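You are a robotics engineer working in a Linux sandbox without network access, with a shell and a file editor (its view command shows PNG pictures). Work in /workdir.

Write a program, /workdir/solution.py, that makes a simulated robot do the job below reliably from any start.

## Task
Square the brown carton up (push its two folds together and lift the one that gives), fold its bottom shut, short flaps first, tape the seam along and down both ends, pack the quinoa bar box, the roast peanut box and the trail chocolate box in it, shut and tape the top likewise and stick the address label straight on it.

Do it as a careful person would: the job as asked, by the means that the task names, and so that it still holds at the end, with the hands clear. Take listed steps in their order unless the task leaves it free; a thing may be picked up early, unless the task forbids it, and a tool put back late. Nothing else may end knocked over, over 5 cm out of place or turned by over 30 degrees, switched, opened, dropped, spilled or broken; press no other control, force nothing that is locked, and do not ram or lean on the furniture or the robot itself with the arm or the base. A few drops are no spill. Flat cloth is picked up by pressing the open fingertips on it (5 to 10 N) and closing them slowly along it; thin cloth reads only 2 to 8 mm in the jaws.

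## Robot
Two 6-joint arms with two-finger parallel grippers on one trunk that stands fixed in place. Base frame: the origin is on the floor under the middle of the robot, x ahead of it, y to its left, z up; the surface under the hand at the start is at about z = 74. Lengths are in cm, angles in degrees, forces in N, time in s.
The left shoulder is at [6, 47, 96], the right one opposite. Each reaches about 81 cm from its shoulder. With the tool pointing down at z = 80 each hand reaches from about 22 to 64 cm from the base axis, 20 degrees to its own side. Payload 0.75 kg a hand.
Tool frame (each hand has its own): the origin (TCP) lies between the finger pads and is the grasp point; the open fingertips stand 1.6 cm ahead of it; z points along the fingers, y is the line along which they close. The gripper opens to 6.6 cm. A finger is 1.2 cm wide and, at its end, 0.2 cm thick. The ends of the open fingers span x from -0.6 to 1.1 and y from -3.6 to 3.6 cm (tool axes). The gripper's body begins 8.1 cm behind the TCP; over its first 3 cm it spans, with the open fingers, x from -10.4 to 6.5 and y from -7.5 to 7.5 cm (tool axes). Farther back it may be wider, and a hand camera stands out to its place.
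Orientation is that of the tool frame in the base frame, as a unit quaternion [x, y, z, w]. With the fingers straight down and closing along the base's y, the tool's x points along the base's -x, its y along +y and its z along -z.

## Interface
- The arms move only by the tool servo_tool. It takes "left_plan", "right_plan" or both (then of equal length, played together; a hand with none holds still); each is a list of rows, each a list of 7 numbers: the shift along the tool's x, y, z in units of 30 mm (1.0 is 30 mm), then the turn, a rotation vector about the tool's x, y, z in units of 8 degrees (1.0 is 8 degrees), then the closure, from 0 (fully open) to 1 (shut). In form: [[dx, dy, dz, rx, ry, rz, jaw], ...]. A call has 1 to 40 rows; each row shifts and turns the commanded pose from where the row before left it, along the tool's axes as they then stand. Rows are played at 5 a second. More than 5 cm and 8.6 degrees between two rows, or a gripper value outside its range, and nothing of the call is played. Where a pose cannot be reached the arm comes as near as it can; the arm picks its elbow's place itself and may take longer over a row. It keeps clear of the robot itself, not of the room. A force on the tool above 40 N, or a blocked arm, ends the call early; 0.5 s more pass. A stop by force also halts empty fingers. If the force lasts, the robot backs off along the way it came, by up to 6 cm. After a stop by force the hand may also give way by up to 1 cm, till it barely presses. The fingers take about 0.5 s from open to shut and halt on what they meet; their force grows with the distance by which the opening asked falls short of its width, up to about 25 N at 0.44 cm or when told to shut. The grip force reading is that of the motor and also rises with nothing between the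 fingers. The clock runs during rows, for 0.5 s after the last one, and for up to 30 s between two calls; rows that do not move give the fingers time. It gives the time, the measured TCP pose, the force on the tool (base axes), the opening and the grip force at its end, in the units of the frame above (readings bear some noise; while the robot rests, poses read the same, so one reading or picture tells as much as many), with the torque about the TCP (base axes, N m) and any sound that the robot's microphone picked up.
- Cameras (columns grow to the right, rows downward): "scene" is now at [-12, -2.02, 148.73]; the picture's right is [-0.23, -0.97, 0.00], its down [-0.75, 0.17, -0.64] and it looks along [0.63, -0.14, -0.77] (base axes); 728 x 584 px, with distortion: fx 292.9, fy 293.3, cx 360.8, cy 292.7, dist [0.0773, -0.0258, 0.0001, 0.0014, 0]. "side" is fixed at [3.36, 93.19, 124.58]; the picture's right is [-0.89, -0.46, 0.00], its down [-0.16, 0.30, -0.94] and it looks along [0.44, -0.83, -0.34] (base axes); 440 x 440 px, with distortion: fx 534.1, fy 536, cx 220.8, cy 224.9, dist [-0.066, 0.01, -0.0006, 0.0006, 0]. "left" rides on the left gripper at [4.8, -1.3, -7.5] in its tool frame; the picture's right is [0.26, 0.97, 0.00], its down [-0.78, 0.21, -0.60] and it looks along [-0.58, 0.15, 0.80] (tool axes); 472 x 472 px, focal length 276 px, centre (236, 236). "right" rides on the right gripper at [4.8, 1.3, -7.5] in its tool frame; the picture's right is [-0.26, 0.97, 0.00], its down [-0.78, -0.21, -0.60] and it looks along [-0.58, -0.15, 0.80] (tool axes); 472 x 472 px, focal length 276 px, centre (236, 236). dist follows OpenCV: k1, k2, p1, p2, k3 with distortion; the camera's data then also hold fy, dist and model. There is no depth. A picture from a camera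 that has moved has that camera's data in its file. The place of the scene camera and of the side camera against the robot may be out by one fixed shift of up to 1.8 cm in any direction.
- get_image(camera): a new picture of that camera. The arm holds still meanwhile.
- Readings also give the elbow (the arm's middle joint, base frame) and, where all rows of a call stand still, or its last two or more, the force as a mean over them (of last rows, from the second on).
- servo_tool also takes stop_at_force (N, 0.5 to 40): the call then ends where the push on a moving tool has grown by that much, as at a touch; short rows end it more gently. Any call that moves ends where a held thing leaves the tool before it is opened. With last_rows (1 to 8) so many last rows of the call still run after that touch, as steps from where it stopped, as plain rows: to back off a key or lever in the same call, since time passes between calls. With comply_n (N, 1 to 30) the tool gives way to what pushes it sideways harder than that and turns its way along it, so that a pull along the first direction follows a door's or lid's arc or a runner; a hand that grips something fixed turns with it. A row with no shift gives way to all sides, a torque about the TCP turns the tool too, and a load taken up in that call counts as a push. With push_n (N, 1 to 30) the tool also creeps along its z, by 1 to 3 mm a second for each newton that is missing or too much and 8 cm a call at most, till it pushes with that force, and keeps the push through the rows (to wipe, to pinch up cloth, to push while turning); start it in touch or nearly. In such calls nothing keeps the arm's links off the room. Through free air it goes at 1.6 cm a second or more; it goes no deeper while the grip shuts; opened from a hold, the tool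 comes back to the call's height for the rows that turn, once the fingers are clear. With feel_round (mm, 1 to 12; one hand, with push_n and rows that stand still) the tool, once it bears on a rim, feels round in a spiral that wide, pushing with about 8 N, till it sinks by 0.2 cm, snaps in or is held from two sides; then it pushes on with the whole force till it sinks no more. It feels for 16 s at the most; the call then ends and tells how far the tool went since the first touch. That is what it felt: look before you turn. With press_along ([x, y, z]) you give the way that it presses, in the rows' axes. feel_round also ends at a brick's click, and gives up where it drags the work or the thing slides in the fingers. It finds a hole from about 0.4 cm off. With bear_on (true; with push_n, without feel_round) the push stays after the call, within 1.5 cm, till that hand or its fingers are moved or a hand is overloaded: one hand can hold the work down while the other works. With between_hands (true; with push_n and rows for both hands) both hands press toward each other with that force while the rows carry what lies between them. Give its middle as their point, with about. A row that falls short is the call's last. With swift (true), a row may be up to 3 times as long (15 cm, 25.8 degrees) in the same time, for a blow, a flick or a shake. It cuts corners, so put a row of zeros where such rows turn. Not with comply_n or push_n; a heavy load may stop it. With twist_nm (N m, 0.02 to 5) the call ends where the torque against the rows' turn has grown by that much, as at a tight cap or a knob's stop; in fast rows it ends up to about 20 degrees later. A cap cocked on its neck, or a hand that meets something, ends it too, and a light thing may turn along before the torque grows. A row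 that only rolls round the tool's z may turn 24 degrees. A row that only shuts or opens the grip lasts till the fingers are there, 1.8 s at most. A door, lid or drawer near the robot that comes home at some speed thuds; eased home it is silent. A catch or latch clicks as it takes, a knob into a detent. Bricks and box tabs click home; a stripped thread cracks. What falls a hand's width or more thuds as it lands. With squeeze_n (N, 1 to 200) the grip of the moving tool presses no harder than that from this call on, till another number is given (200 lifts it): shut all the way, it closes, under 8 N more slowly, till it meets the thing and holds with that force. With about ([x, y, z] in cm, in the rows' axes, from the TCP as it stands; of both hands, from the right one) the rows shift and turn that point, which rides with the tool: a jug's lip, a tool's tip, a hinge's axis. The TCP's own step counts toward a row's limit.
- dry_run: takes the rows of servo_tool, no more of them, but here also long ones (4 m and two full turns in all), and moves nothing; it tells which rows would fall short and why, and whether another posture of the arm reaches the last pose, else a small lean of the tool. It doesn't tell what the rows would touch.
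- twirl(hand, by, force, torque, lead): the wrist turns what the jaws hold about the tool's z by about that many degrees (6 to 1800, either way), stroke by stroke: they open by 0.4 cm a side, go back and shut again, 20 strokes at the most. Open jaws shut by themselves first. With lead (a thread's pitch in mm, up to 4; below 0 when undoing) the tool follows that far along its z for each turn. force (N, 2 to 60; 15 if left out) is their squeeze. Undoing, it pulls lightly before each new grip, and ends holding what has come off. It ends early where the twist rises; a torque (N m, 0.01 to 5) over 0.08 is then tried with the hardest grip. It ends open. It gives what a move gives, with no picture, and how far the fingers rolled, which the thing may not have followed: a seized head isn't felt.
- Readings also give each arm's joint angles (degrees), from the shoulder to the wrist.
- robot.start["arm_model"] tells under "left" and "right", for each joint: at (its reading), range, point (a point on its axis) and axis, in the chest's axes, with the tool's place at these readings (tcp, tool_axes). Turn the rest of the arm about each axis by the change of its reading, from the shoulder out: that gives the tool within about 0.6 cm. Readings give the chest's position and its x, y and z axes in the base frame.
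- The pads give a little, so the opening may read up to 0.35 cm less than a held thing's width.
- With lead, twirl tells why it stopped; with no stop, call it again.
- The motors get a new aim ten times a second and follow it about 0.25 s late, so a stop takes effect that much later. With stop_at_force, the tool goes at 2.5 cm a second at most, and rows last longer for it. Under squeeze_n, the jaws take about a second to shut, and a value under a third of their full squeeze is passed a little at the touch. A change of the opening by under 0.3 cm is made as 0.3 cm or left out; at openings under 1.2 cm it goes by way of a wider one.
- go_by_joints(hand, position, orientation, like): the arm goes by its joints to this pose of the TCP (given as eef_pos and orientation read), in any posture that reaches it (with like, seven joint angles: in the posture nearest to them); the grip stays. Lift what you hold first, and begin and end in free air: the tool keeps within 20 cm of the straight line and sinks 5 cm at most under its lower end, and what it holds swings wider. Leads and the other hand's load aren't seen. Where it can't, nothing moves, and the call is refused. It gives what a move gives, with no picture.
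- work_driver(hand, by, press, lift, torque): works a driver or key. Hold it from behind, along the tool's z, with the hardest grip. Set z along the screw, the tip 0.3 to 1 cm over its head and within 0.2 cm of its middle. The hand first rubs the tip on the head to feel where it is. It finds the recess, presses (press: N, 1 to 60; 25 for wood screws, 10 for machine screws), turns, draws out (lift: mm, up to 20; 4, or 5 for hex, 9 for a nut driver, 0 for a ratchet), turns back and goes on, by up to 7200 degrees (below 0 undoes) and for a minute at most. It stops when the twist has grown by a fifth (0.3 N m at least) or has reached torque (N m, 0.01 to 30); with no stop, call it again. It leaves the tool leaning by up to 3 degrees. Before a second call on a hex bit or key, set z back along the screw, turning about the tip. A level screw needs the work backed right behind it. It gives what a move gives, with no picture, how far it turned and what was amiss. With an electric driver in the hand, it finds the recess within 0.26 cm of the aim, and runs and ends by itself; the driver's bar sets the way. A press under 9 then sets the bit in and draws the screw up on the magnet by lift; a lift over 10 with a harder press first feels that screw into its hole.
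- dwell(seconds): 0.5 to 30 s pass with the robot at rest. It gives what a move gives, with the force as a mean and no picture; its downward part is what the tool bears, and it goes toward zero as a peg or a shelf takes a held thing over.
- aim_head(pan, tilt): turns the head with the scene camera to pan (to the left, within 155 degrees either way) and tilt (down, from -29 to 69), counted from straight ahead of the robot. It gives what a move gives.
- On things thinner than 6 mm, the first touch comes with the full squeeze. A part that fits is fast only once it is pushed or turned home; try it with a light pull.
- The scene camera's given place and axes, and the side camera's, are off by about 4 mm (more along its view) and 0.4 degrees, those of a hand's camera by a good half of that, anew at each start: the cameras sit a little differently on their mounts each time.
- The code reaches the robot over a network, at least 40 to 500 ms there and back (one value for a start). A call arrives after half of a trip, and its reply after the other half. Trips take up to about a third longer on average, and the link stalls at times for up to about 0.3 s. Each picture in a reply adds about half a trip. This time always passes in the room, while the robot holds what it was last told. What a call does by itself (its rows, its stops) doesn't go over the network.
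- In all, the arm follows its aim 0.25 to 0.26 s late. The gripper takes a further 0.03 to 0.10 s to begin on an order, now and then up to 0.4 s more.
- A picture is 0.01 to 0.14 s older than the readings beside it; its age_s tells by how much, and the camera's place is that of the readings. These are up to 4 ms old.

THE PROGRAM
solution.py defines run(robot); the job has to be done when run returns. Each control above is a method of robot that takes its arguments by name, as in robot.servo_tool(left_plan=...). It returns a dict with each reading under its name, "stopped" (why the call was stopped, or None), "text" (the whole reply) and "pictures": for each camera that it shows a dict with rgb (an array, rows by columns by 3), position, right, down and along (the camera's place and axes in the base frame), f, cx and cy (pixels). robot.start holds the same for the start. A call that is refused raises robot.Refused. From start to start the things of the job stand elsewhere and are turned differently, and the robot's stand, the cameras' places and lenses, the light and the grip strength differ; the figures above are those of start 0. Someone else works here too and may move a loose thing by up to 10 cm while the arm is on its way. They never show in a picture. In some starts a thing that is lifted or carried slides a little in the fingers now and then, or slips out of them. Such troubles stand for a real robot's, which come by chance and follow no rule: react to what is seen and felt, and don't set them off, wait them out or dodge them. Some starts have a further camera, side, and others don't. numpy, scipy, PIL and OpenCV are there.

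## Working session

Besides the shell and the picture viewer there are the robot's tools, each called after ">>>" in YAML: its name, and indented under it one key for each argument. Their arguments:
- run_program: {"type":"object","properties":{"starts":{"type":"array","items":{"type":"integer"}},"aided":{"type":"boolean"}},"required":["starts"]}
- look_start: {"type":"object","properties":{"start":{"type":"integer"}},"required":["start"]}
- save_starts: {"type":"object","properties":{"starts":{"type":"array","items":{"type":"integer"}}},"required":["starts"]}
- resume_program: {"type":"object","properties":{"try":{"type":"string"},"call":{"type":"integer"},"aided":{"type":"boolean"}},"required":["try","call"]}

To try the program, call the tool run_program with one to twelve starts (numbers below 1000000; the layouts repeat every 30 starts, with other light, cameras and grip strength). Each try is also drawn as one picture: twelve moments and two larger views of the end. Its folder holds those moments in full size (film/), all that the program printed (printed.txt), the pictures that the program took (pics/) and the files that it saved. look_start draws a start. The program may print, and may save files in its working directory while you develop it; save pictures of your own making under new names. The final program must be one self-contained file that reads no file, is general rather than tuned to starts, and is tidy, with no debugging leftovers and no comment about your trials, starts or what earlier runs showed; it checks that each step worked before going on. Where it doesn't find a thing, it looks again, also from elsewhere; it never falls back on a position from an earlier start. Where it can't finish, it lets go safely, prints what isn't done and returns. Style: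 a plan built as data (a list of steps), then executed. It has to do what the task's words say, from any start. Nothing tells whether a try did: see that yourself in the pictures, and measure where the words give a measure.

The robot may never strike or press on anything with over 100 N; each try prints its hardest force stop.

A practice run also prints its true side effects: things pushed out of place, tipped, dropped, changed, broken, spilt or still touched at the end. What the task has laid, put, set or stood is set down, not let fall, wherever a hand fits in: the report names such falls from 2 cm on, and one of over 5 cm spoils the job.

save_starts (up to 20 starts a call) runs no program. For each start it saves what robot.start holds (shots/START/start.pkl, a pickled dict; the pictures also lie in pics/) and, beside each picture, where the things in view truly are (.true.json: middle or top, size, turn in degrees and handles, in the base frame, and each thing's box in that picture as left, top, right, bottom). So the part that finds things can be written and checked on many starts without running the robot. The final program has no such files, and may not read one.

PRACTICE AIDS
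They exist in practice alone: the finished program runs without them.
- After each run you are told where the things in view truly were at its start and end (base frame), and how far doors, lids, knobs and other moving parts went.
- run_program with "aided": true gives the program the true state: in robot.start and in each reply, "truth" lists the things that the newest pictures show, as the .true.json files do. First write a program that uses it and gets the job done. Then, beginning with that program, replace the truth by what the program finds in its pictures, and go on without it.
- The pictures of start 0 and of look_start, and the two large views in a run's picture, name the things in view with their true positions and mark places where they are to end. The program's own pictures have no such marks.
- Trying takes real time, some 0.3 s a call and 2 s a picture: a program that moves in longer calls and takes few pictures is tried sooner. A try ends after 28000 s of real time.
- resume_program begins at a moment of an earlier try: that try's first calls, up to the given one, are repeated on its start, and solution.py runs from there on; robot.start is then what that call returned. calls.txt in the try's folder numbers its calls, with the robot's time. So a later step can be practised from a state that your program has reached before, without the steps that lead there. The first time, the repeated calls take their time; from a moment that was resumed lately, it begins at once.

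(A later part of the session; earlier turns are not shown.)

>>> run_program:
  starts: [900,901,903,905,907,909,911,913,915,916,918,920]

```text
start 900: the program ran to its end; ended at 1686 s after 548 calls; force stops 0; side effects: none; picture: runs/124_start900/film.png
truly, at the start (base frame, cm): quinoa bar box middle [35.8, -8.7, 75.9], turned -24.0 degrees; brown carton inside top [39.3, -29.9, 81.8], turned -99.0 degrees; roast peanut box middle [36.1, 1.1, 76.0], turned 1.0 degrees; trail chocolate box middle [47.6, -3.7, 75.5], turned -84.0 degrees; address label middle [59.8, -2.3, 81.5], turned -124.0 degrees; brown carton back bottom flap middle [32.7, -44.0, 75.1], turned to 0.0 degrees (shut 90.0, open 0.0); brown carton right bottom flap middle [32.5, -47.5, 74.4], turned to -0.0 degrees (shut 90.0, open 0.0); brown carton front bottom flap middle [35.0, -29.2, 74.2], turned to 0.0 degrees (shut 90.0, open 0.0); brown carton back wall middle [41.4, -45.4, 75.1], turned to 178.0 degrees (shut 90.0, open 0.0); brown carton left bottom flap middle [35.9, -25.8, 74.8], turned to 0.0 degrees (shut 90.0, open 0.0); brown carton right wall middle [40.9, -48.9, 74.4], turned to 2.0 degrees (shut 90.0, open 0.0); brown carton left wall middle [44.3, -27.1, 74.8], turned to 2.0 degrees (shut 90.0, open 0.0); brown carton back top flap middle [50.2, -46.7, 75.1], turned to 0.0 degrees (shut 90.0, open 0.0); brown carton right top flap middle [49.3, -50.2, 74.4], turned to -0.0 degrees (shut 90.0, open 0.0); brown carton front top flap middle [52.5, -31.9, 74.2], turned to 0.0 degrees (shut 90.0, open 0.0); brown carton left top flap middle [52.7, -28.4, 74.8], turned to 0.0 degrees (shut 90.0, open 0.0)
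truly, at the end (base frame, cm): quinoa bar box middle [34.8, -16.2, 76.6], turned -44.0 degrees; brown carton inside top [37.1, -13.7, 74.8], turned -44.0 degrees; roast peanut box middle [39.0, -11.7, 76.5], turned -42.0 degrees; trail chocolate box middle [36.8, -15.2, 80.1], turned -133.0 degrees; address label middle [38.9, -11.8, 84.5], turned -133.0 degrees; red tape gun middle [53.4, -70.9, 76.9], turned -10.0 degrees
truly, parts that move: brown carton back bottom flap turns from 90 (shut) to 0 (open) degrees: 0 at the start, -23.4 to 90.4 on the way, 90 at the end; brown carton right bottom flap turns from 90 (shut) to 0 (open) degrees: -0 at the start, -0 to 151.1 on the way, 89.7 at the end; brown carton front bottom flap turns from 90 (shut) to 0 (open) degrees: 0 at the start, -20.5 to 90.4 on the way, 90 at the end; brown carton back wall turns from 90 (shut) to 0 (open) degrees: 178 at the start, 45 to 178 on the way, 92.5 at the end; brown carton left bottom flap turns from 90 (shut) to 0 (open) degrees: 0 at the start, 0 to 151.7 on the way, 89.7 at the end; brown carton right wall turns from 90 (shut) to 0 (open) degrees: 2 at the start, 2 to 135 on the way, 87.5 at the end; brown carton left wall turns from 90 (shut) to 0 (open) degrees: 2 at the start, 2 to 135 on the way, 87.5 at the end; brown carton back top flap turns from 90 (shut) to 0 (open) degrees: 0 at the start, -69.9 to 90.4 on the way, 90.2 at the end
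The carton is packed, taped and labelled.

start 901: the program ran to its end; ended at 1711 s after 546 calls; force stops 0; side effects: none; picture: runs/124_start901/film.png
truly, at the start (base frame, cm): quinoa bar box middle [40.4, -8.8, 75.9], turned -3.0 degrees; brown carton inside top [46.5, -31.1, 81.8], turned -96.0 degrees; roast peanut box middle [41.1, 1.8, 76.0], turned 18.0 degrees; trail chocolate box middle [50.7, -6.0, 75.5], turned -93.0 degrees; address label middle [60.7, -4.8, 81.5], turned -82.0 degrees; brown carton front bottom flap middle [42.1, -30.6, 74.2], turned to 0.0 degrees (shut 90.0, open 0.0); brown carton back bottom flap middle [40.5, -45.5, 75.1], turned to 0.0 degrees (shut 90.0, open 0.0); brown carton left bottom flap middle [42.8, -27.1, 74.8], turned to 0.0 degrees (shut 90.0, open 0.0); brown carton right bottom flap middle [40.5, -49.0, 74.4], turned to -0.0 degrees (shut 90.0, open 0.0); brown carton back wall middle [49.3, -46.4, 75.1], turned to 178.0 degrees (shut 90.0, open 0.0); brown carton left wall middle [51.3, -28.1, 74.8], turned to 2.0 degrees (shut 90.0, open 0.0); brown carton front top flap middle [59.7, -32.5, 74.2], turned to 0.0 degrees (shut 90.0, open 0.0); brown carton left top flap middle [59.7, -29.0, 74.8], turned to 0.0 degrees (shut 90.0, open 0.0); brown carton back top flap middle [58.1, -47.4, 75.1], turned to 0.0 degrees (shut 90.0, open 0.0)
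truly, at the end (base frame, cm): quinoa bar box middle [39.9, -15.5, 76.6], turned -42.0 degrees; brown carton inside top [42.0, -12.8, 74.8], turned -43.0 degrees; roast peanut box middle [44.2, -10.6, 76.5], turned -42.0 degrees; trail chocolate box middle [42.1, -13.9, 80.1], turned -132.0 degrees; address label middle [44.1, -10.8, 84.5], turned -134.0 degrees; red tape gun middle [60.1, -69.7, 76.9], turned 16.0 degrees
truly, parts that move: brown carton front bottom flap turns from 90 (shut) to 0 (open) degrees: 0 at the start, -21.8 to 90.4 on the way, 90 at the end; brown carton back bottom flap turns from 90 (shut) to 0 (open) degrees: 0 at the start, -21.7 to 90.4 on the way, 90 at the end; brown carton left bottom flap turns from 90 (shut) to 0 (open) degrees: 0 at the start, 0 to 151.4 on the way, 89.7 at the end; brown carton right bottom flap turns from 90 (shut) to 0 (open) degrees: -0 at the start, -0 to 151.7 on the way, 89.7 at the end; brown carton back wall turns from 90 (shut) to 0 (open) degrees: 178 at the start, 45 to 178 on the way, 92.1 at the end; brown carton left wall turns from 90 (shut) to 0 (open) degrees: 2 at the start, 2 to 135 on the way, 87.9 at the end; brown carton front top flap turns from 90 (shut) to 0 (open) degrees: 0 at the start, -57 to 90.5 on the way, 90.4 at the end; brown carton left top flap turns from 90 (shut) to 0 (open) degrees: 0 at the start, 0 to 151.2 on the way, 91.9 at the end
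The carton is packed, taped and labelled.

start 903: the program ran to its end; ended at 1735 s after 587 calls; force stops 1, the hardest at 40 N; side effects: none; picture: runs/124_start903/film.png
truly, at the start (base frame, cm): quinoa bar box middle [41.2, 2.2, 75.9], turned -38.0 degrees; brown carton inside top [46.9, -16.4, 81.8], turned -88.0 degrees; roast peanut box middle [41.7, 12.9, 76.0], turned -13.0 degrees; trail chocolate box middle [53.0, 5.5, 75.5], turned -83.0 degrees; address label middle [62.7, 4.5, 81.5], turned -84.0 degrees; brown carton front bottom flap middle [42.5, -16.5, 74.2], turned to 0.0 degrees (shut 90.0, open 0.0); brown carton left bottom flap middle [42.8, -13.0, 74.8], turned to 0.0 degrees (shut 90.0, open 0.0); brown carton back bottom flap middle [43.0, -31.5, 75.1], turned to 0.0 degrees (shut 90.0, open 0.0); brown carton left wall middle [51.3, -12.7, 74.8], turned to 2.0 degrees (shut 90.0, open 0.0); brown carton right bottom flap middle [43.5, -35.0, 74.4], turned to -0.0 degrees (shut 90.0, open 0.0); brown carton back wall middle [51.9, -31.2, 75.1], turned to 178.0 degrees (shut 90.0, open 0.0); brown carton right wall middle [52.0, -34.8, 74.4], turned to 2.0 degrees (shut 90.0, open 0.0); label feeder middle [65.3, 4.8, 77.7], turned -84.0 degrees; brown carton left top flap middle [59.8, -12.5, 74.8], turned to 0.0 degrees (shut 90.0, open 0.0); brown carton front top flap middle [60.3, -16.0, 74.2], turned to 0.0 degrees (shut 90.0, open 0.0); brown carton back top flap middle [60.7, -30.9, 75.1], turned to 0.0 degrees (shut 90.0, open 0.0)
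truly, at the end (base frame, cm): quinoa bar box middle [40.1, -14.4, 76.6], turned -42.0 degrees; brown carton inside top [42.1, -11.8, 74.8], turned -42.0 degrees; roast peanut box middle [44.2, -9.6, 76.7], turned -39.0 degrees; trail chocolate box middle [41.6, -13.0, 80.1], turned -131.0 degrees; address label middle [44.2, -9.7, 84.5], turned -130.0 degrees; red tape gun middle [52.5, -49.6, 76.9], turned 16.0 degrees
truly, parts that move: brown carton front bottom flap turns from 90 (shut) to 0 (open) degrees: 0 at the start, -19 to 90.4 on the way, 90 at the end; brown carton left bottom flap turns from 90 (shut) to 0 (open) degrees: 0 at the start, 0 to 151.6 on the way, 89.7 at the end; brown carton back bottom flap turns from 90 (shut) to 0 (open) degrees: 0 at the start, -18.3 to 90.4 on the way, 90 at the end; brown carton left wall turns from 90 (shut) to 0 (open) degrees: 2 at the start, 2 to 135 on the way, 88.1 at the end; brown carton right bottom flap turns from 90 (shut) to 0 (open) degrees: -0 at the start, -0 to 151 on the way, 89.7 at the end; brown carton back wall turns from 90 (shut) to 0 (open) degrees: 178 at the start, 45 to 178 on the way, 91.9 at the end; brown carton right wall turns from 90 (shut) to 0 (open) degrees: 2 at the start, 2 to 135 on the way, 88.1 at the end; brown carton left top flap turns from 90 (shut) to 0 (open) degrees: 0 at the start, -0.1 to 151.2 on the way, 91.5 at the end
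The carton is packed, taped and labelled.

start 905: the program ran to its end; ended at 1642 s after 583 calls; force stops 0; side effects: none; picture: runs/124_start905/film.png
truly, at the start (base frame, cm): brown carton middle [47.0, -28.6, 74.2], turned -92.0 degrees; quinoa bar box middle [37.6, -9.6, 75.9], turned 20.0 degrees; brown carton inside top [42.5, -28.5, 81.8], turned -92.0 degrees; roast peanut box middle [38.0, 3.4, 76.0], turned 20.0 degrees; trail chocolate box middle [46.8, -5.0, 75.5], turned -90.0 degrees; address label middle [56.0, -6.2, 81.5], turned -85.0 degrees; brown carton back wall middle [46.5, -43.6, 75.1], turned to 178.0 degrees (shut 90.0, open 0.0); brown carton back bottom flap middle [37.6, -43.3, 75.1], turned to 0.0 degrees (shut 90.0, open 0.0); brown carton front bottom flap middle [38.1, -28.3, 74.2], turned to 0.0 degrees (shut 90.0, open 0.0); brown carton left wall middle [47.1, -25.1, 74.8], turned to 2.0 degrees (shut 90.0, open 0.0); brown carton left bottom flap middle [38.6, -24.8, 74.8], turned to 0.0 degrees (shut 90.0, open 0.0); brown carton right bottom flap middle [37.8, -46.8, 74.4], turned to -0.0 degrees (shut 90.0, open 0.0); brown carton right wall middle [46.3, -47.1, 74.4], turned to 2.0 degrees (shut 90.0, open 0.0); brown carton back top flap middle [55.3, -43.9, 75.1], turned to 0.0 degrees (shut 90.0, open 0.0); brown carton front top flap middle [55.9, -28.9, 74.2], turned to 0.0 degrees (shut 90.0, open 0.0); brown carton left top flap middle [55.6, -25.4, 74.8], turned to 0.0 degrees (shut 90.0, open 0.0)
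truly, at the end (base frame, cm): quinoa bar box middle [34.1, -16.4, 76.6], turned -45.0 degrees; brown carton inside top [36.8, -13.7, 74.8], turned -42.0 degrees; roast peanut box middle [38.3, -11.8, 76.5], turned -42.0 degrees; trail chocolate box middle [36.2, -14.5, 80.1], turned -133.0 degrees; address label middle [39.0, -11.8, 84.5], turned -133.0 degrees; red tape gun middle [56.9, -69.1, 76.9], turned -3.0 degrees
truly, parts that move: brown carton back wall turns from 90 (shut) to 0 (open) degrees: 178 at the start, 45 to 178 on the way, 92.2 at the end; brown carton back bottom flap turns from 90 (shut) to 0 (open) degrees: 0 at the start, -22 to 90.4 on the way, 90 at the end; brown carton front bottom flap turns from 90 (shut) to 0 (open) degrees: 0 at the start, -20.1 to 90.4 on the way, 90 at the end; brown carton left wall turns from 90 (shut) to 0 (open) degrees: 2 at the start, 2 to 135 on the way, 87.8 at the end; brown carton left bottom flap turns from 90 (shut) to 0 (open) degrees: 0 at the start, 0 to 151.7 on the way, 89.7 at the end; brown carton right bottom flap turns from 90 (shut) to 0 (open) degrees: -0 at the start, -0 to 151.6 on the way, 89.7 at the end; brown carton right wall turns from 90 (shut) to 0 (open) degrees: 2 at the start, 2 to 135 on the way, 87.8 at the end; brown carton back top flap turns from 90 (shut) to 0 (open) degrees: 0 at the start, -70 to 90.4 on the way, 90.2 at the end
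The carton is packed, taped and labelled.

start 907: the program ran to its end; ended at 1563 s after 546 calls; force stops 0; side effects: none; picture: runs/124_start907/film.png
truly, at the start (base frame, cm): quinoa bar box middle [39.9, 2.4, 75.9], turned -1.0 degrees; brown carton inside top [43.9, -18.0, 81.8], turned -77.0 degrees; roast peanut box middle [40.9, 11.2, 76.0], turned 28.0 degrees; trail chocolate box middle [53.7, 6.4, 75.5], turned -91.0 degrees; address label middle [65.1, 8.6, 81.5], turned -127.0 degrees; brown carton left bottom flap middle [39.2, -15.5, 74.8], turned to 0.0 degrees (shut 90.0, open 0.0); brown carton front bottom flap middle [39.6, -19.0, 74.2], turned to 0.0 degrees (shut 90.0, open 0.0); brown carton left wall middle [47.5, -13.6, 74.8], turned to 2.0 degrees (shut 90.0, open 0.0); brown carton back bottom flap middle [42.9, -33.6, 75.1], turned to 0.0 degrees (shut 90.0, open 0.0); brown carton right bottom flap middle [44.0, -36.9, 74.4], turned to -0.0 degrees (shut 90.0, open 0.0); brown carton left top flap middle [55.8, -11.7, 74.8], turned to 0.0 degrees (shut 90.0, open 0.0); brown carton back wall middle [51.5, -31.7, 75.1], turned to 178.0 degrees (shut 90.0, open 0.0); brown carton front top flap middle [56.9, -15.1, 74.2], turned to 0.0 degrees (shut 90.0, open 0.0); brown carton right wall middle [52.3, -35.1, 74.4], turned to 2.0 degrees (shut 90.0, open 0.0); brown carton back top flap middle [60.2, -29.7, 75.1], turned to 0.0 degrees (shut 90.0, open 0.0)
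truly, at the end (base frame, cm): quinoa bar box middle [39.6, -15.1, 76.6], turned -40.0 degrees; brown carton inside top [41.3, -12.5, 74.8], turned -39.0 degrees; roast peanut box middle [43.1, -10.7, 76.7], turned -39.0 degrees; trail chocolate box middle [40.8, -13.7, 80.2], turned -128.0 degrees; address label middle [42.8, -10.2, 84.5], turned -128.0 degrees; red tape gun middle [57.3, -48.9, 76.9], turned 15.0 degrees
truly, parts that move: brown carton left bottom flap turns from 90 (shut) to 0 (open) degrees: 0 at the start, 0 to 151.7 on the way, 89.7 at the end; brown carton front bottom flap turns from 90 (shut) to 0 (open) degrees: 0 at the start, -20 to 90.4 on the way, 90 at the end; brown carton left wall turns from 90 (shut) to 0 (open) degrees: 2 at the start, 2 to 135 on the way, 87.8 at the end; brown carton back bottom flap turns from 90 (shut) to 0 (open) degrees: 0 at the start, -18.8 to 90.4 on the way, 90 at the end; brown carton right bottom flap turns from 90 (shut) to 0 (open) degrees: -0 at the start, -0 to 151.2 on the way, 89.7 at the end; brown carton left top flap turns from 90 (shut) to 0 (open) degrees: 0 at the start, 0 to 151.1 on the way, 91.4 at the end; brown carton back wall turns from 90 (shut) to 0 (open) degrees: 178 at the start, 45 to 178 on the way, 92.2 at the end; brown carton front top flap turns from 90 (shut) to 0 (open) degrees: 0 at the start, -56.7 to 90.4 on the way, 90.3 at the end
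The carton is packed, taped and labelled.

start 909: the program ran to its end; ended at 1715 s after 559 calls; force stops 0; side effects: none; picture: runs/124_start909/film.png
truly, at the start (base frame, cm): quinoa bar box middle [36.3, -7.0, 75.9], turned 14.0 degrees; brown carton inside top [41.1, -25.8, 81.8], turned -104.0 degrees; roast peanut box middle [37.3, 1.4, 76.0], turned 9.0 degrees; trail chocolate box middle [45.9, -5.5, 75.5], turned -86.0 degrees; address label middle [56.2, -3.9, 81.5], turned -106.0 degrees; brown carton back bottom flap middle [33.2, -39.2, 75.1], turned to 0.0 degrees (shut 90.0, open 0.0); brown carton front bottom flap middle [36.8, -24.7, 74.2], turned to 0.0 degrees (shut 90.0, open 0.0); brown carton back wall middle [41.8, -41.4, 75.1], turned to 178.0 degrees (shut 90.0, open 0.0); brown carton left bottom flap middle [38.1, -21.4, 74.8], turned to 0.0 degrees (shut 90.0, open 0.0); brown carton left wall middle [46.3, -23.4, 74.8], turned to 2.0 degrees (shut 90.0, open 0.0); brown carton right bottom flap middle [32.7, -42.7, 74.4], turned to -0.0 degrees (shut 90.0, open 0.0); brown carton back top flap middle [50.4, -43.5, 75.1], turned to 0.0 degrees (shut 90.0, open 0.0); brown carton front top flap middle [54.1, -29.0, 74.2], turned to 0.0 degrees (shut 90.0, open 0.0); brown carton left top flap middle [54.5, -25.5, 74.8], turned to 0.0 degrees (shut 90.0, open 0.0); red tape gun middle [49.2, -62.9, 76.9], turned 3.0 degrees; label feeder middle [58.7, -4.6, 77.7], turned -106.0 degrees
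truly, at the end (base frame, cm): quinoa bar box middle [35.5, -16.6, 76.6], turned -43.0 degrees; roast peanut box middle [39.3, -12.9, 76.7], turned -42.0 degrees; trail chocolate box middle [36.5, -15.7, 80.1], turned -133.0 degrees; address label middle [39.3, -12.3, 84.5], turned -133.0 degrees; red tape gun middle [49.9, -63.2, 76.9], turned 4.0 degrees
truly, parts that move: brown carton back bottom flap turns from 90 (shut) to 0 (open) degrees: 0 at the start, -20.5 to 90.4 on the way, 90 at the end; brown carton front bottom flap turns from 90 (shut) to 0 (open) degrees: 0 at the start, -20.5 to 90.4 on the way, 90 at the end; brown carton back wall turns from 90 (shut) to 0 (open) degrees: 178 at the start, 45 to 178 on the way, 92.2 at the end; brown carton left bottom flap turns from 90 (shut) to 0 (open) degrees: 0 at the start, 0 to 152 on the way, 89.7 at the end; brown carton left wall turns from 90 (shut) to 0 (open) degrees: 2 at the start, 2 to 135 on the way, 87.8 at the end; brown carton right bottom flap turns from 90 (shut) to 0 (open) degrees: -0 at the start, -0 to 151.3 on the way, 89.7 at the end; brown carton back top flap turns from 90 (shut) to 0 (open) degrees: 0 at the start, -70.4 to 90.4 on the way, 90.2 at the end; brown carton front top flap turns from 90 (shut) to 0 (open) degrees: 0 at the start, -56.3 to 90.4 on the way, 90.4 at the end
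The carton is packed, taped and labelled.

start 911: the program ran to its end; ended at 1612 s after 532 calls; force stops 0; side effects: none; picture: runs/124_start911/film.png
truly, at the start (base frame, cm): brown carton middle [49.2, -19.1, 74.2], turned -77.0 degrees; quinoa bar box middle [41.9, 0.1, 75.9], turned -12.0 degrees; brown carton inside top [44.9, -20.2, 81.8], turned -77.0 degrees; roast peanut box middle [41.8, 12.0, 76.0], turned 17.0 degrees; trail chocolate box middle [52.9, 5.3, 75.5], turned -85.0 degrees; address label middle [61.7, 5.7, 81.5], turned -101.0 degrees; brown carton front bottom flap middle [40.6, -21.2, 74.2], turned to 0.0 degrees (shut 90.0, open 0.0); brown carton left bottom flap middle [40.1, -17.7, 74.8], turned to 0.0 degrees (shut 90.0, open 0.0); brown carton back bottom flap middle [44.0, -35.8, 75.1], turned to 0.0 degrees (shut 90.0, open 0.0); brown carton right bottom flap middle [45.2, -39.1, 74.4], turned to -0.0 degrees (shut 90.0, open 0.0); brown carton left wall middle [48.4, -15.7, 74.8], turned to 2.0 degrees (shut 90.0, open 0.0); brown carton back wall middle [52.6, -33.7, 75.1], turned to 178.0 degrees (shut 90.0, open 0.0); brown carton right wall middle [53.4, -37.2, 74.4], turned to 2.0 degrees (shut 90.0, open 0.0); brown carton left top flap middle [56.7, -13.8, 74.8], turned to 0.0 degrees (shut 90.0, open 0.0); brown carton front top flap middle [57.9, -17.1, 74.2], turned to 0.0 degrees (shut 90.0, open 0.0); brown carton back top flap middle [61.3, -31.7, 75.1], turned to 0.0 degrees (shut 90.0, open 0.0)
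truly, at the end (base frame, cm): quinoa bar box middle [39.8, -14.1, 76.6], turned -41.0 degrees; brown carton inside top [41.9, -12.0, 74.8], turned -42.0 degrees; roast peanut box middle [43.6, -10.2, 76.5], turned -41.0 degrees; trail chocolate box middle [41.9, -13.0, 80.1], turned -132.0 degrees; address label middle [43.4, -10.2, 84.5], turned -131.0 degrees; red tape gun middle [56.7, -56.1, 76.9], turned 7.0 degrees
truly, parts that move: brown carton front bottom flap turns from 90 (shut) to 0 (open) degrees: 0 at the start, -21.1 to 90.4 on the way, 90 at the end; brown carton left bottom flap turns from 90 (shut) to 0 (open) degrees: 0 at the start, 0 to 151.6 on the way, 89.7 at the end; brown carton back bottom flap turns from 90 (shut) to 0 (open) degrees: 0 at the start, -21.8 to 90.4 on the way, 90 at the end; brown carton right bottom flap turns from 90 (shut) to 0 (open) degrees: -0 at the start, -0 to 151.1 on the way, 89.7 at the end; brown carton left wall turns from 90 (shut) to 0 (open) degrees: 2 at the start, 2 to 135 on the way, 87.5 at the end; brown carton back wall turns from 90 (shut) to 0 (open) degrees: 178 at the start, 45 to 178 on the way, 92.5 at the end; brown carton right wall turns from 90 (shut) to 0 (open) degrees: 2 at the start, 2 to 135 on the way, 87.5 at the end; brown carton left top flap turns from 90 (shut) to 0 (open) degrees: 0 at the start, 0 to 150.6 on the way, 91.1 at the end
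The carton is packed, taped and labelled.

start 913: the program ran to its end; ended at 824 s after 276 calls; force stops 4, the hardest at 43 N; side effects: none; picture: runs/124_start913/film.png
truly, at the start (base frame, cm): quinoa bar box middle [42.0, -6.9, 75.9], turned -5.0 degrees; brown carton inside top [47.3, -31.1, 81.8], turned -115.0 degrees; roast peanut box middle [40.8, 2.9, 76.0], turned 5.0 degrees; trail chocolate box middle [52.7, -3.8, 75.5], turned -94.0 degrees; address label middle [60.9, -5.0, 81.5], turned -89.0 degrees; brown carton front bottom flap middle [43.3, -29.2, 74.2], turned to 0.0 degrees (shut 90.0, open 0.0); brown carton left bottom flap middle [45.2, -26.2, 74.8], turned to 0.0 degrees (shut 90.0, open 0.0); brown carton back bottom flap middle [36.9, -42.8, 75.1], turned to 0.0 degrees (shut 90.0, open 0.0); brown carton left wall middle [52.8, -29.8, 74.8], turned to 2.0 degrees (shut 90.0, open 0.0); brown carton back wall middle [45.0, -46.6, 75.1], turned to 178.0 degrees (shut 90.0, open 0.0); brown carton left top flap middle [60.5, -33.5, 74.8], turned to 0.0 degrees (shut 90.0, open 0.0); brown carton front top flap middle [59.4, -36.8, 74.2], turned to 0.0 degrees (shut 90.0, open 0.0); brown carton back top flap middle [53.0, -50.4, 75.1], turned to 0.0 degrees (shut 90.0, open 0.0)
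truly, at the end (base frame, cm): brown carton middle [51.4, -7.6, 86.6], turned 91.0 degrees; quinoa bar box middle [46.7, 21.1, 75.9], turned -89.0 degrees; brown carton inside top [43.7, -7.7, 91.1], turned 91.0 degrees; roast peanut box middle [37.2, 21.4, 76.0], turned -89.0 degrees; trail chocolate box middle [56.4, 20.2, 75.5], turned -89.0 degrees; address label middle [60.9, -5.0, 81.5], turned -89.0 degrees
truly, parts that move: brown carton front bottom flap turns from 90 (shut) to 0 (open) degrees: 0 at the start, -27.7 to 0.3 on the way, -11.8 at the end; brown carton left bottom flap turns from 90 (shut) to 0 (open) degrees: 0 at the start, 0 to 81.5 on the way, 47.4 at the end; brown carton back bottom flap turns from 90 (shut) to 0 (open) degrees: 0 at the start, -32.4 to 0 on the way, -15.2 at the end; brown carton left wall turns from 90 (shut) to 0 (open) degrees: 2 at the start, 2 to 135 on the way, 86.5 at the end; brown carton back wall turns from 90 (shut) to 0 (open) degrees: 178 at the start, 45 to 178 on the way, 93.5 at the end; brown carton left top flap turns from 90 (shut) to 0 (open) degrees: 0 at the start, -1.7 to 0 on the way, -1.4 at the end; brown carton front top flap turns from 90 (shut) to 0 (open) degrees: 0 at the start, -4.4 to 6.1 on the way, 0.5 at the end; brown carton back top flap turns from 90 (shut) to 0 (open) degrees: 0 at the start, -7.2 to 1.4 on the way, 0.9 at the end
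Stopped because the move was stopped: stopped in row 1 (right hand): the force on the tool passed its limit at 43 N (the readings are from after the stop); the commanded pose is now the measured one.  Not done: press the bottom's short flaps down; turn the carton for taping the bottom; fold the bottom's long flaps; tape the bottom; turn the carton over; spread the top flaps; pack the quinoa bar box; pack the roast peanut box; pack the trail chocolate box; raise the top flaps; fold the top's right short flap; fold the top's left short flap; press the top's short flaps down; turn the carton for taping the top; fold the top's long flaps; tape the top; stick the address label on.

start 915: the program ran to its end; ended at 1608 s after 544 calls; force stops 0; side effects: none; picture: runs/124_start915/film.png
truly, at the start (base frame, cm): quinoa bar box middle [42.7, 3.3, 75.9], turned -16.0 degrees; brown carton inside top [43.5, -19.8, 81.8], turned -83.0 degrees; roast peanut box middle [41.4, 11.7, 76.0], turned 8.0 degrees; trail chocolate box middle [53.2, 6.2, 75.5], turned -73.0 degrees; address label middle [62.7, 6.5, 81.5], turned -84.0 degrees; brown carton front bottom flap middle [39.1, -20.4, 74.2], turned to 0.0 degrees (shut 90.0, open 0.0); brown carton left bottom flap middle [39.0, -16.9, 74.8], turned to 0.0 degrees (shut 90.0, open 0.0); brown carton back bottom flap middle [41.0, -35.3, 75.1], turned to 0.0 degrees (shut 90.0, open 0.0); brown carton left wall middle [47.4, -15.8, 74.8], turned to 2.0 degrees (shut 90.0, open 0.0); brown carton back wall middle [49.8, -34.1, 75.1], turned to 178.0 degrees (shut 90.0, open 0.0); brown carton right bottom flap middle [41.8, -38.7, 74.4], turned to -0.0 degrees (shut 90.0, open 0.0); brown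 carton right wall middle [50.3, -37.6, 74.4], turned to 2.0 degrees (shut 90.0, open 0.0); brown carton left top flap middle [55.9, -14.7, 74.8], turned to 0.0 degrees (shut 90.0, open 0.0); brown carton front top flap middle [56.7, -18.1, 74.2], turned to 0.0 degrees (shut 90.0, open 0.0); brown carton back top flap middle [58.6, -33.0, 75.1], turned to 0.0 degrees (shut 90.0, open 0.0); brown carton right top flap middle [58.7, -36.5, 74.4], turned to -0.0 degrees (shut 90.0, open 0.0)
truly, at the end (base frame, cm): quinoa bar box middle [39.8, -15.5, 76.6], turned -44.0 degrees; brown carton inside top [41.7, -12.7, 74.8], turned -44.0 degrees; roast peanut box middle [43.8, -10.7, 76.5], turned -42.0 degrees; trail chocolate box middle [41.0, -13.5, 80.1], turned -133.0 degrees; address label middle [43.8, -10.5, 84.5], turned -134.0 degrees; red tape gun middle [55.3, -53.9, 76.9], turned 10.0 degrees
truly, parts that move: brown carton front bottom flap turns from 90 (shut) to 0 (open) degrees: 0 at the start, -19.2 to 90.5 on the way, 90 at the end; brown carton left bottom flap turns from 90 (shut) to 0 (open) degrees: 0 at the start, 0 to 151.3 on the way, 89.7 at the end; brown carton back bottom flap turns from 90 (shut) to 0 (open) degrees: 0 at the start, -19.2 to 90.4 on the way, 90 at the end; brown carton left wall turns from 90 (shut) to 0 (open) degrees: 2 at the start, 2 to 135 on the way, 88.1 at the end; brown carton back wall turns from 90 (shut) to 0 (open) degrees: 178 at the start, 45 to 178 on the way, 91.9 at the end; brown carton right bottom flap turns from 90 (shut) to 0 (open) degrees: -0 at the start, -0 to 151.4 on the way, 89.7 at the end; brown carton right wall turns from 90 (shut) to 0 (open) degrees: 2 at the start, 2 to 135 on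 the way, 88.1 at the end; brown carton left top flap turns from 90 (shut) to 0 (open) degrees: 0 at the start, 0 to 151.2 on the way, 91.9 at the end
The carton is packed, taped and labelled.

start 916: the program ran to its end; ended at 1536 s after 555 calls; force stops 0; side effects: none; picture: runs/124_start916/film.png
truly, at the start (base frame, cm): brown carton middle [49.4, -22.4, 74.2], turned -68.0 degrees; quinoa bar box middle [41.7, 2.4, 75.9], turned 21.0 degrees; brown carton inside top [45.2, -24.0, 81.8], turned -68.0 degrees; roast peanut box middle [42.6, 12.6, 76.0], turned -1.0 degrees; trail chocolate box middle [53.3, 7.3, 75.5], turned -92.0 degrees; address label middle [62.2, 8.3, 81.5], turned -104.0 degrees; brown carton left bottom flap middle [40.2, -22.2, 74.8], turned to 0.0 degrees (shut 90.0, open 0.0); brown carton front bottom flap middle [41.1, -25.6, 74.2], turned to 0.0 degrees (shut 90.0, open 0.0); brown carton left wall middle [48.1, -19.1, 74.8], turned to 2.0 degrees (shut 90.0, open 0.0); brown carton back bottom flap middle [46.6, -39.6, 75.1], turned to 0.0 degrees (shut 90.0, open 0.0); brown carton left top flap middle [56.0, -16.0, 74.8], turned to 0.0 degrees (shut 90.0, open 0.0); brown carton front top flap middle [57.6, -19.1, 74.2], turned to 0.0 degrees (shut 90.0, open 0.0); brown carton back wall middle [54.8, -36.3, 75.1], turned to 178.0 degrees (shut 90.0, open 0.0); brown carton right bottom flap middle [48.2, -42.7, 74.4], turned to -0.0 degrees (shut 90.0, open 0.0); brown carton right wall middle [56.1, -39.6, 74.4], turned to 2.0 degrees (shut 90.0, open 0.0); brown carton back top flap middle [63.1, -33.0, 75.1], turned to 0.0 degrees (shut 90.0, open 0.0)
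truly, at the end (base frame, cm): quinoa bar box middle [40.4, -14.5, 76.6], turned -42.0 degrees; brown carton inside top [42.1, -11.8, 74.8], turned -42.0 degrees; roast peanut box middle [43.8, -9.9, 76.7], turned -43.0 degrees; trail chocolate box middle [41.0, -13.9, 80.1], turned -131.0 degrees; address label middle [44.3, -9.9, 84.5], turned -132.0 degrees; red tape gun middle [60.5, -55.9, 76.9], turned 6.0 degrees
truly, parts that move: brown carton left bottom flap turns from 90 (shut) to 0 (open) degrees: 0 at the start, 0 to 151.8 on the way, 89.7 at the end; brown carton front bottom flap turns from 90 (shut) to 0 (open) degrees: 0 at the start, -19.8 to 90.4 on the way, 90 at the end; brown carton left wall turns from 90 (shut) to 0 (open) degrees: 2 at the start, 2 to 135 on the way, 87.5 at the end; brown carton back bottom flap turns from 90 (shut) to 0 (open) degrees: 0 at the start, -18.8 to 90.4 on the way, 90 at the end; brown carton left top flap turns from 90 (shut) to 0 (open) degrees: 0 at the start, 0 to 152 on the way, 92.1 at the end; brown carton front top flap turns from 90 (shut) to 0 (open) degrees: 0 at the start, -55.8 to 90.4 on the way, 90.3 at the end; brown carton back wall turns from 90 (shut) to 0 (open) degrees: 178 at the start, 45 to 178 on the way, 92.5 at the end; brown carton right bottom flap turns from 90 (shut) to 0 (open) degrees: -0 at the start, -0 to 152.1 on the way, 89.7 at the end
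The carton is packed, taped and labelled.

start 918: the program ran to its end; ended at 1575 s after 547 calls; force stops 0; side effects: none; picture: runs/124_start918/film.png
truly, at the start (base frame, cm): quinoa bar box middle [34.8, -1.3, 75.9], turned -4.0 degrees; brown carton inside top [41.7, -18.8, 81.8], turned -94.0 degrees; roast peanut box middle [38.5, 5.7, 76.0], turned 1.0 degrees; trail chocolate box middle [49.2, 2.1, 75.5], turned -84.0 degrees; address label middle [57.3, 0.7, 81.5], turned -93.0 degrees; brown carton back bottom flap middle [36.3, -33.5, 75.1], turned to 0.0 degrees (shut 90.0, open 0.0); brown carton back wall middle [45.1, -34.1, 75.1], turned to 178.0 degrees (shut 90.0, open 0.0); brown carton front bottom flap middle [37.3, -18.5, 74.2], turned to 0.0 degrees (shut 90.0, open 0.0); brown carton left bottom flap middle [37.9, -15.1, 74.8], turned to 0.0 degrees (shut 90.0, open 0.0); brown carton left wall middle [46.4, -15.7, 74.8], turned to 2.0 degrees (shut 90.0, open 0.0); brown carton back top flap middle [54.0, -34.7, 75.1], turned to 0.0 degrees (shut 90.0, open 0.0); brown carton front top flap middle [55.0, -19.8, 74.2], turned to 0.0 degrees (shut 90.0, open 0.0); brown carton left top flap middle [54.9, -16.3, 74.8], turned to 0.0 degrees (shut 90.0, open 0.0); label feeder middle [59.9, 0.5, 77.7], turned -93.0 degrees
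truly, at the end (base frame, cm): brown carton middle [42.6, -9.2, 79.2], turned -46.0 degrees; quinoa bar box middle [35.5, -17.5, 76.6], turned -47.0 degrees; brown carton inside top [37.1, -14.5, 74.8], turned -46.0 degrees; roast peanut box middle [39.1, -13.4, 76.5], turned -47.0 degrees; trail chocolate box middle [36.4, -16.2, 80.1], turned -135.0 degrees; address label middle [39.5, -12.4, 84.5], turned -136.0 degrees; red tape gun middle [49.7, -58.7, 76.9], turned 22.0 degrees
truly, parts that move: brown carton back bottom flap turns from 90 (shut) to 0 (open) degrees: 0 at the start, -17.9 to 90.4 on the way, 90 at the end; brown carton back wall turns from 90 (shut) to 0 (open) degrees: 178 at the start, 45 to 178 on the way, 92.6 at the end; brown carton front bottom flap turns from 90 (shut) to 0 (open) degrees: 0 at the start, -17.5 to 90.4 on the way, 90 at the end; brown carton left bottom flap turns from 90 (shut) to 0 (open) degrees: 0 at the start, 0 to 151.6 on the way, 89.7 at the end; brown carton left wall turns from 90 (shut) to 0 (open) degrees: 2 at the start, 2 to 135 on the way, 87.4 at the end; brown carton back top flap turns from 90 (shut) to 0 (open) degrees: 0 at the start, -69.1 to 90.4 on the way, 90.2 at the end; brown carton front top flap turns from 90 (shut) to 0 (open) degrees: 0 at the start, -54.2 to 90.4 on the way, 90.3 at the end; brown carton left top flap turns from 90 (shut) to 0 (open) degrees: 0 at the start, 0 to 150.5 on the way, 91.1 at the end
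The carton is packed, taped and labelled.

start 920: the program ran to its end; ended at 1548 s after 557 calls; force stops 0; side effects: none; picture: runs/124_start920/film.png
truly, at the start (base frame, cm): quinoa bar box middle [40.8, 3.3, 75.9], turned -6.0 degrees; brown carton inside top [44.7, -15.9, 81.8], turned -102.0 degrees; roast peanut box middle [42.7, 11.3, 76.0], turned 10.0 degrees; trail chocolate box middle [51.2, 4.8, 75.5], turned -93.0 degrees; address label middle [60.7, 6.9, 81.5], turned -79.0 degrees; brown carton back bottom flap middle [37.3, -29.7, 75.1], turned to 0.0 degrees (shut 90.0, open 0.0); brown carton front bottom flap middle [40.4, -15.0, 74.2], turned to 0.0 degrees (shut 90.0, open 0.0); brown carton left bottom flap middle [41.5, -11.7, 74.8], turned to 0.0 degrees (shut 90.0, open 0.0); brown carton right bottom flap middle [37.0, -33.2, 74.4], turned to -0.0 degrees (shut 90.0, open 0.0); brown carton back wall middle [46.0, -31.5, 75.1], turned to 178.0 degrees (shut 90.0, open 0.0); brown carton left wall middle [49.8, -13.4, 74.8], turned to 2.0 degrees (shut 90.0, open 0.0); brown carton back top flap middle [54.7, -33.3, 75.1], turned to 0.0 degrees (shut 90.0, open 0.0); brown carton front top flap middle [57.8, -18.6, 74.2], turned to 0.0 degrees (shut 90.0, open 0.0); brown carton left top flap middle [58.1, -15.1, 74.8], turned to 0.0 degrees (shut 90.0, open 0.0)
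truly, at the end (base frame, cm): quinoa bar box middle [39.4, -15.4, 76.6], turned -42.0 degrees; brown carton inside top [41.4, -12.7, 74.8], turned -43.0 degrees; roast peanut box middle [43.7, -10.8, 76.5], turned -43.0 degrees; trail chocolate box middle [40.7, -13.8, 80.1], turned -132.0 degrees; address label middle [43.5, -10.7, 84.5], turned -132.0 degrees
truly, parts that move: brown carton back bottom flap turns from 90 (shut) to 0 (open) degrees: 0 at the start, -21.6 to 90.4 on the way, 90 at the end; brown carton front bottom flap turns from 90 (shut) to 0 (open) degrees: 0 at the start, -20.4 to 90.4 on the way, 90 at the end; brown carton left bottom flap turns from 90 (shut) to 0 (open) degrees: 0 at the start, 0 to 151.6 on the way, 89.7 at the end; brown carton right bottom flap turns from 90 (shut) to 0 (open) degrees: -0 at the start, -0 to 151.3 on the way, 89.7 at the end; brown carton back wall turns from 90 (shut) to 0 (open) degrees: 178 at the start, 45 to 178 on the way, 92.2 at the end; brown carton left wall turns from 90 (shut) to 0 (open) degrees: 2 at the start, 2 to 135 on the way, 87.8 at the end; brown carton back top flap turns from 90 (shut) to 0 (open) degrees: 0 at the start, -70.4 to 90.4 on the way, 90.3 at the end; brown carton front top flap turns from 90 (shut) to 0 (open) degrees: 0 at the start, -55.2 to 90.4 on the way, 90.3 at the end
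The carton is packed, taped and labelled.
```

```bash
cd /workdir; sh tmp/fin.sh 124; ls runs/124_start913/pics | grep png | tail -50 | tr '\n' ' '; sed -n 625,707p src/50_job.py; sed -n 143,192p src/50_job.py
```

```text
(1152, 1728, 3)
014_left.png 015_right.png 017_left.png 019_right.png 022_left.png 023_right.png 025_left.png 026_right.png 029_left.png 030_right.png 032_left.png 034_right.png 037_scene.png 038_scene.png 039_scene.png 040_scene.png 041_scene.png 042_scene.png 043_scene.png 044_scene.png 047_left.png 059_scene.png 060_scene.png 068_scene.png 071_left.png 082_scene.png 083_scene.png 093_scene.png 095_left.png 106_scene.png 107_scene.png 118_scene.png 129_scene.png 130_scene.png 141_scene.png 153_scene.png 154_scene.png 164_scene.png 175_scene.png 184_scene.png 200_scene.png 209_scene.png 225_scene.png 233_scene.png 250_scene.png 258_scene.png 269_scene.png 277_scene.png 290_scene.png 298_scene.png     def face_flaps(self, touches):
        """Bring the hands beside two opposite flaps; gives a function that turns {arm: stages of flap_press} into paths."""
        rim, yaw = self.find_seam()
        presses = {arm: flap_press(arm.side, rim, yaw, touch) for arm, touch in touches.items()}
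        self.body.move({arm: self.route(arm, press(0, 0, 3)) for arm, press in presses.items()})
        return lambda stages: {arm: [presses[arm](*stage) for stage in way] for arm, way in stages.items()}

    def break_crease(self, paths, folding, backing, short, stance):
        """Fold one flap level against the other hand; stance gives that hand's stage for a share of the thrust."""
        rest = self.flaps[self.upper_flaps(short)[self.body.arms.index(folding)]]
        for angle in range(10, 91, 10):
            share = float(angle > rest)
            folding.strain[0] *= np.interp(angle, [50, 70], [1, 0])      # the soft waist would shoot ahead as the flap gives
            for _ in range(3):      # a hand that falls behind loses its lever
                self.body.insist(paths({folding: [(angle, share)], backing: [stance(share * cos(angle))]}), step=0.8, swing=4)
                if np.linalg.norm(folding.lag) < 1:
                    break
            if max(np.linalg.norm(arm.lag) for arm in self.body.arms) > 2.5:
                raise Trouble("a flap is stuck")

    def fold_upright(self, paths, folding, backing, short, radius):
        """Fold one flap while the other hand backs the carton at a distance above the opposite crease."""
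        self.body.move(paths({folding: [(0, 0, 2), (0, 0, 2), (0, 0)], backing: [(0, 0, 2), (0, 0, 2, radius), (0, 0, 0, radius)]}), step=0.8)
        self.break_crease(paths, folding, backing, short, lambda share: (0, share, 0, radius))

    def splay(self, attempt=None):
        """Lean the long flaps outward, so that they do not pinch the short ones; if given an attempt, only then."""
        if attempt in (None, self.attempt):
            self.swing("packing", 174, 3.5)
            self.bend((-24, -10), (-24, -10))

    def fold_short(self, side, radius):
        """Break the crease of one short flap; the other hand backs the carton so far above its rim."""
        body = self.body
        folding, backing = body.arms if side == "left" else body.arms[::-1]
        paths = self.face_flaps({folding: HOOK, backing: PROP})
        self.fold_upright(paths, folding, backing, True, radius)
        body.wait(10)
        body.relax()
        body.move(paths({folding: [(80, 0.4), (50, 0), (50, 0, 2)],
                         backing: [(0, 0.2, 0, radius), (0, 0, 0, radius), (0, 0, 2, radius)]}), step=0.8, free=False)
        self.withdraw()
        self.check_flaps(True, (54 * (side == "left"), 54), 22)

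    def set_short(self):
        """Hold both short flaps down till the fingers lie on the rim, so that they spring back to level."""
        body, paths = self.body, self.face_flaps({self.left: TUCK, self.right: TUCK})
        body.move(paths({arm: [(30, 0, 2), (60, 0, 2), (60, 0)] for arm in body.arms}), step=1.0)
        body.insist(paths({arm: [(angle, min(1, (angle - 60) / 25)) for angle in np.linspace(60, 163 + 4 * self.attempt, 10)[1:]]
                           for arm in body.arms}), step=0.8)
        body.wait(12)
        body.relax()
        body.move(paths({arm: [(angle, 0) for angle in range(145, 94, -10)] + [(90, 0, 2)] for arm in body.arms}), step=0.8, free=False)
        self.withdraw()
        self.check_flaps(True, (88, 88), 14)

    def free_long(self):
        """If the long flaps have not given, a short one stands in their way: press those down again."""
        numbers = self.upper_flaps(False)
        if self.attempt and self.flaps[numbers].max() < 30:
            self.flaps[numbers] = 0
            self.splay()
            self.swing("folding", 91, 2.5)
            self.set_short()

    def fold_long(self):
        """Fold one long flap, which presses the short ones level, then the other; hold both till they set."""
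        body = self.body
        left, right = self.flaps[self.upper_flaps(False)]
        first, second = body.arms if right < 40 and (left > 40 or self.attempt == 2) else body.arms[::-1]
        paths = self.face_flaps({first: ASTRIDE, second: POKE})
        self.fold_upright(paths, first, second, False, 3.0)
        self.flaps[self.upper_flaps(False)[body.arms.index(first)]] = 53
        body.relax()
        body.move(paths({first: [(90, 1.8)], second: [(0, 0, 1.5, 3.0), (0, 0, 1.5), (0, 0)]}), step=0.8, free=False)
        self.break_crease(paths, second, first, False, lambda share: (90, 1.8, 0, None, share))
        body.relax()
        body.move(paths({arm: [(90, 1.4)] for arm in body.arms}), free=False)
        body.wait(12)
        body.move(paths({arm: [(90, 0), (75, 0), (60, 0), (50, 0, 0.5), (50, 0, 2.5)] for arm in body.arms}), step=0.8, free=False)
        self.withdraw()
        self.check_flaps(False, (53, 53), 17)

            self.find_box(name)

    # ------------------------------------------------------------ moving about

    def retreat(self):
        """After a trouble: ease off, come clear, set down what is still held and withdraw."""
        body = self.body
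        body.relax()
        body.move({arm: [arm.pose] for arm in body.arms}, free=False)
        self.put_back = {arm: chore for arm, chore in self.put_back.items() if arm.opening > 1}
        for arm in body.arms:
            if arm not in self.put_back:
                arm.lever, gap = Z * TIP, max(arm.gap, 2.0)
                clear = [shifted(backed(arm.pose, back), Z * back / 6, gap) for back in (3, 6)]
                body.go(arm, Pose(gap=gap), Pose(), *[pose for pose in clear if reach(arm.side, [pose]) > 0], free=False)
                self.withdraw(arm)
        for chore in list(self.put_back.values()):
            chore()

    def withdraw(self, *arms):
        """Lift the hands and take them out of the scene camera's way."""
        arms = arms or self.body.arms
        rests = {arm: Pose(MIRROR[arm.side] @ vec(30, -44 if arm is self.left else -62, 104), DOWN, OPEN) for arm in arms}
        arms = [arm for arm in arms if np.linalg.norm(arm.pose.p - rests[arm].p) > 3]
        if arms:
            self.body.move({arm: self.route(arm, rests[arm]) for arm in arms})

    def route(self, arm, pose, over=None):
        """Waypoints to a pose by way of a safe height."""
        over = self.ceiling() if over is None else over
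        stops = [arm.pose, self.raised(arm, arm.pose, over), self.raised(arm, pose, over), pose]
        return [point for a, b in zip(stops, stops[1:]) for point in arm.leg(a, b)]

    def ceiling(self):
        return max([TABLE + 8] + [block.corners()[:, 2].max() for block in self.things.values()]) + 3

    @staticmethod
    def raised(arm, pose, over):
        """The pose lifted till the hand is above a height; drawn in or tipped down if that is out of reach."""
        inward = unit(at_height(MIRROR[arm.side] @ SHOULDER - pose.p, 0))
        pivot = unit(np.cross(Z, pose.axes[:, 2]) + 1e-6)
        for tilt, pull in sorted(np.ndindex(5, 13), key=lambda change: 4 * change[0] + change[1]):
            high = Pose(pose.p + inward * pull, turn(pivot, 10 * tilt) @ pose.axes, pose.gap)
            high = shifted(high, Z * max(0.0, over - hand_points(high)[:, 2].min()))
            if reach(arm.side, [high]) > min(reach(arm.side, [pose]) - 1, 0):
                return high
        return pose

    def others(self, *names):
        return [block for name, block in self.things.items() if name not in names]
```

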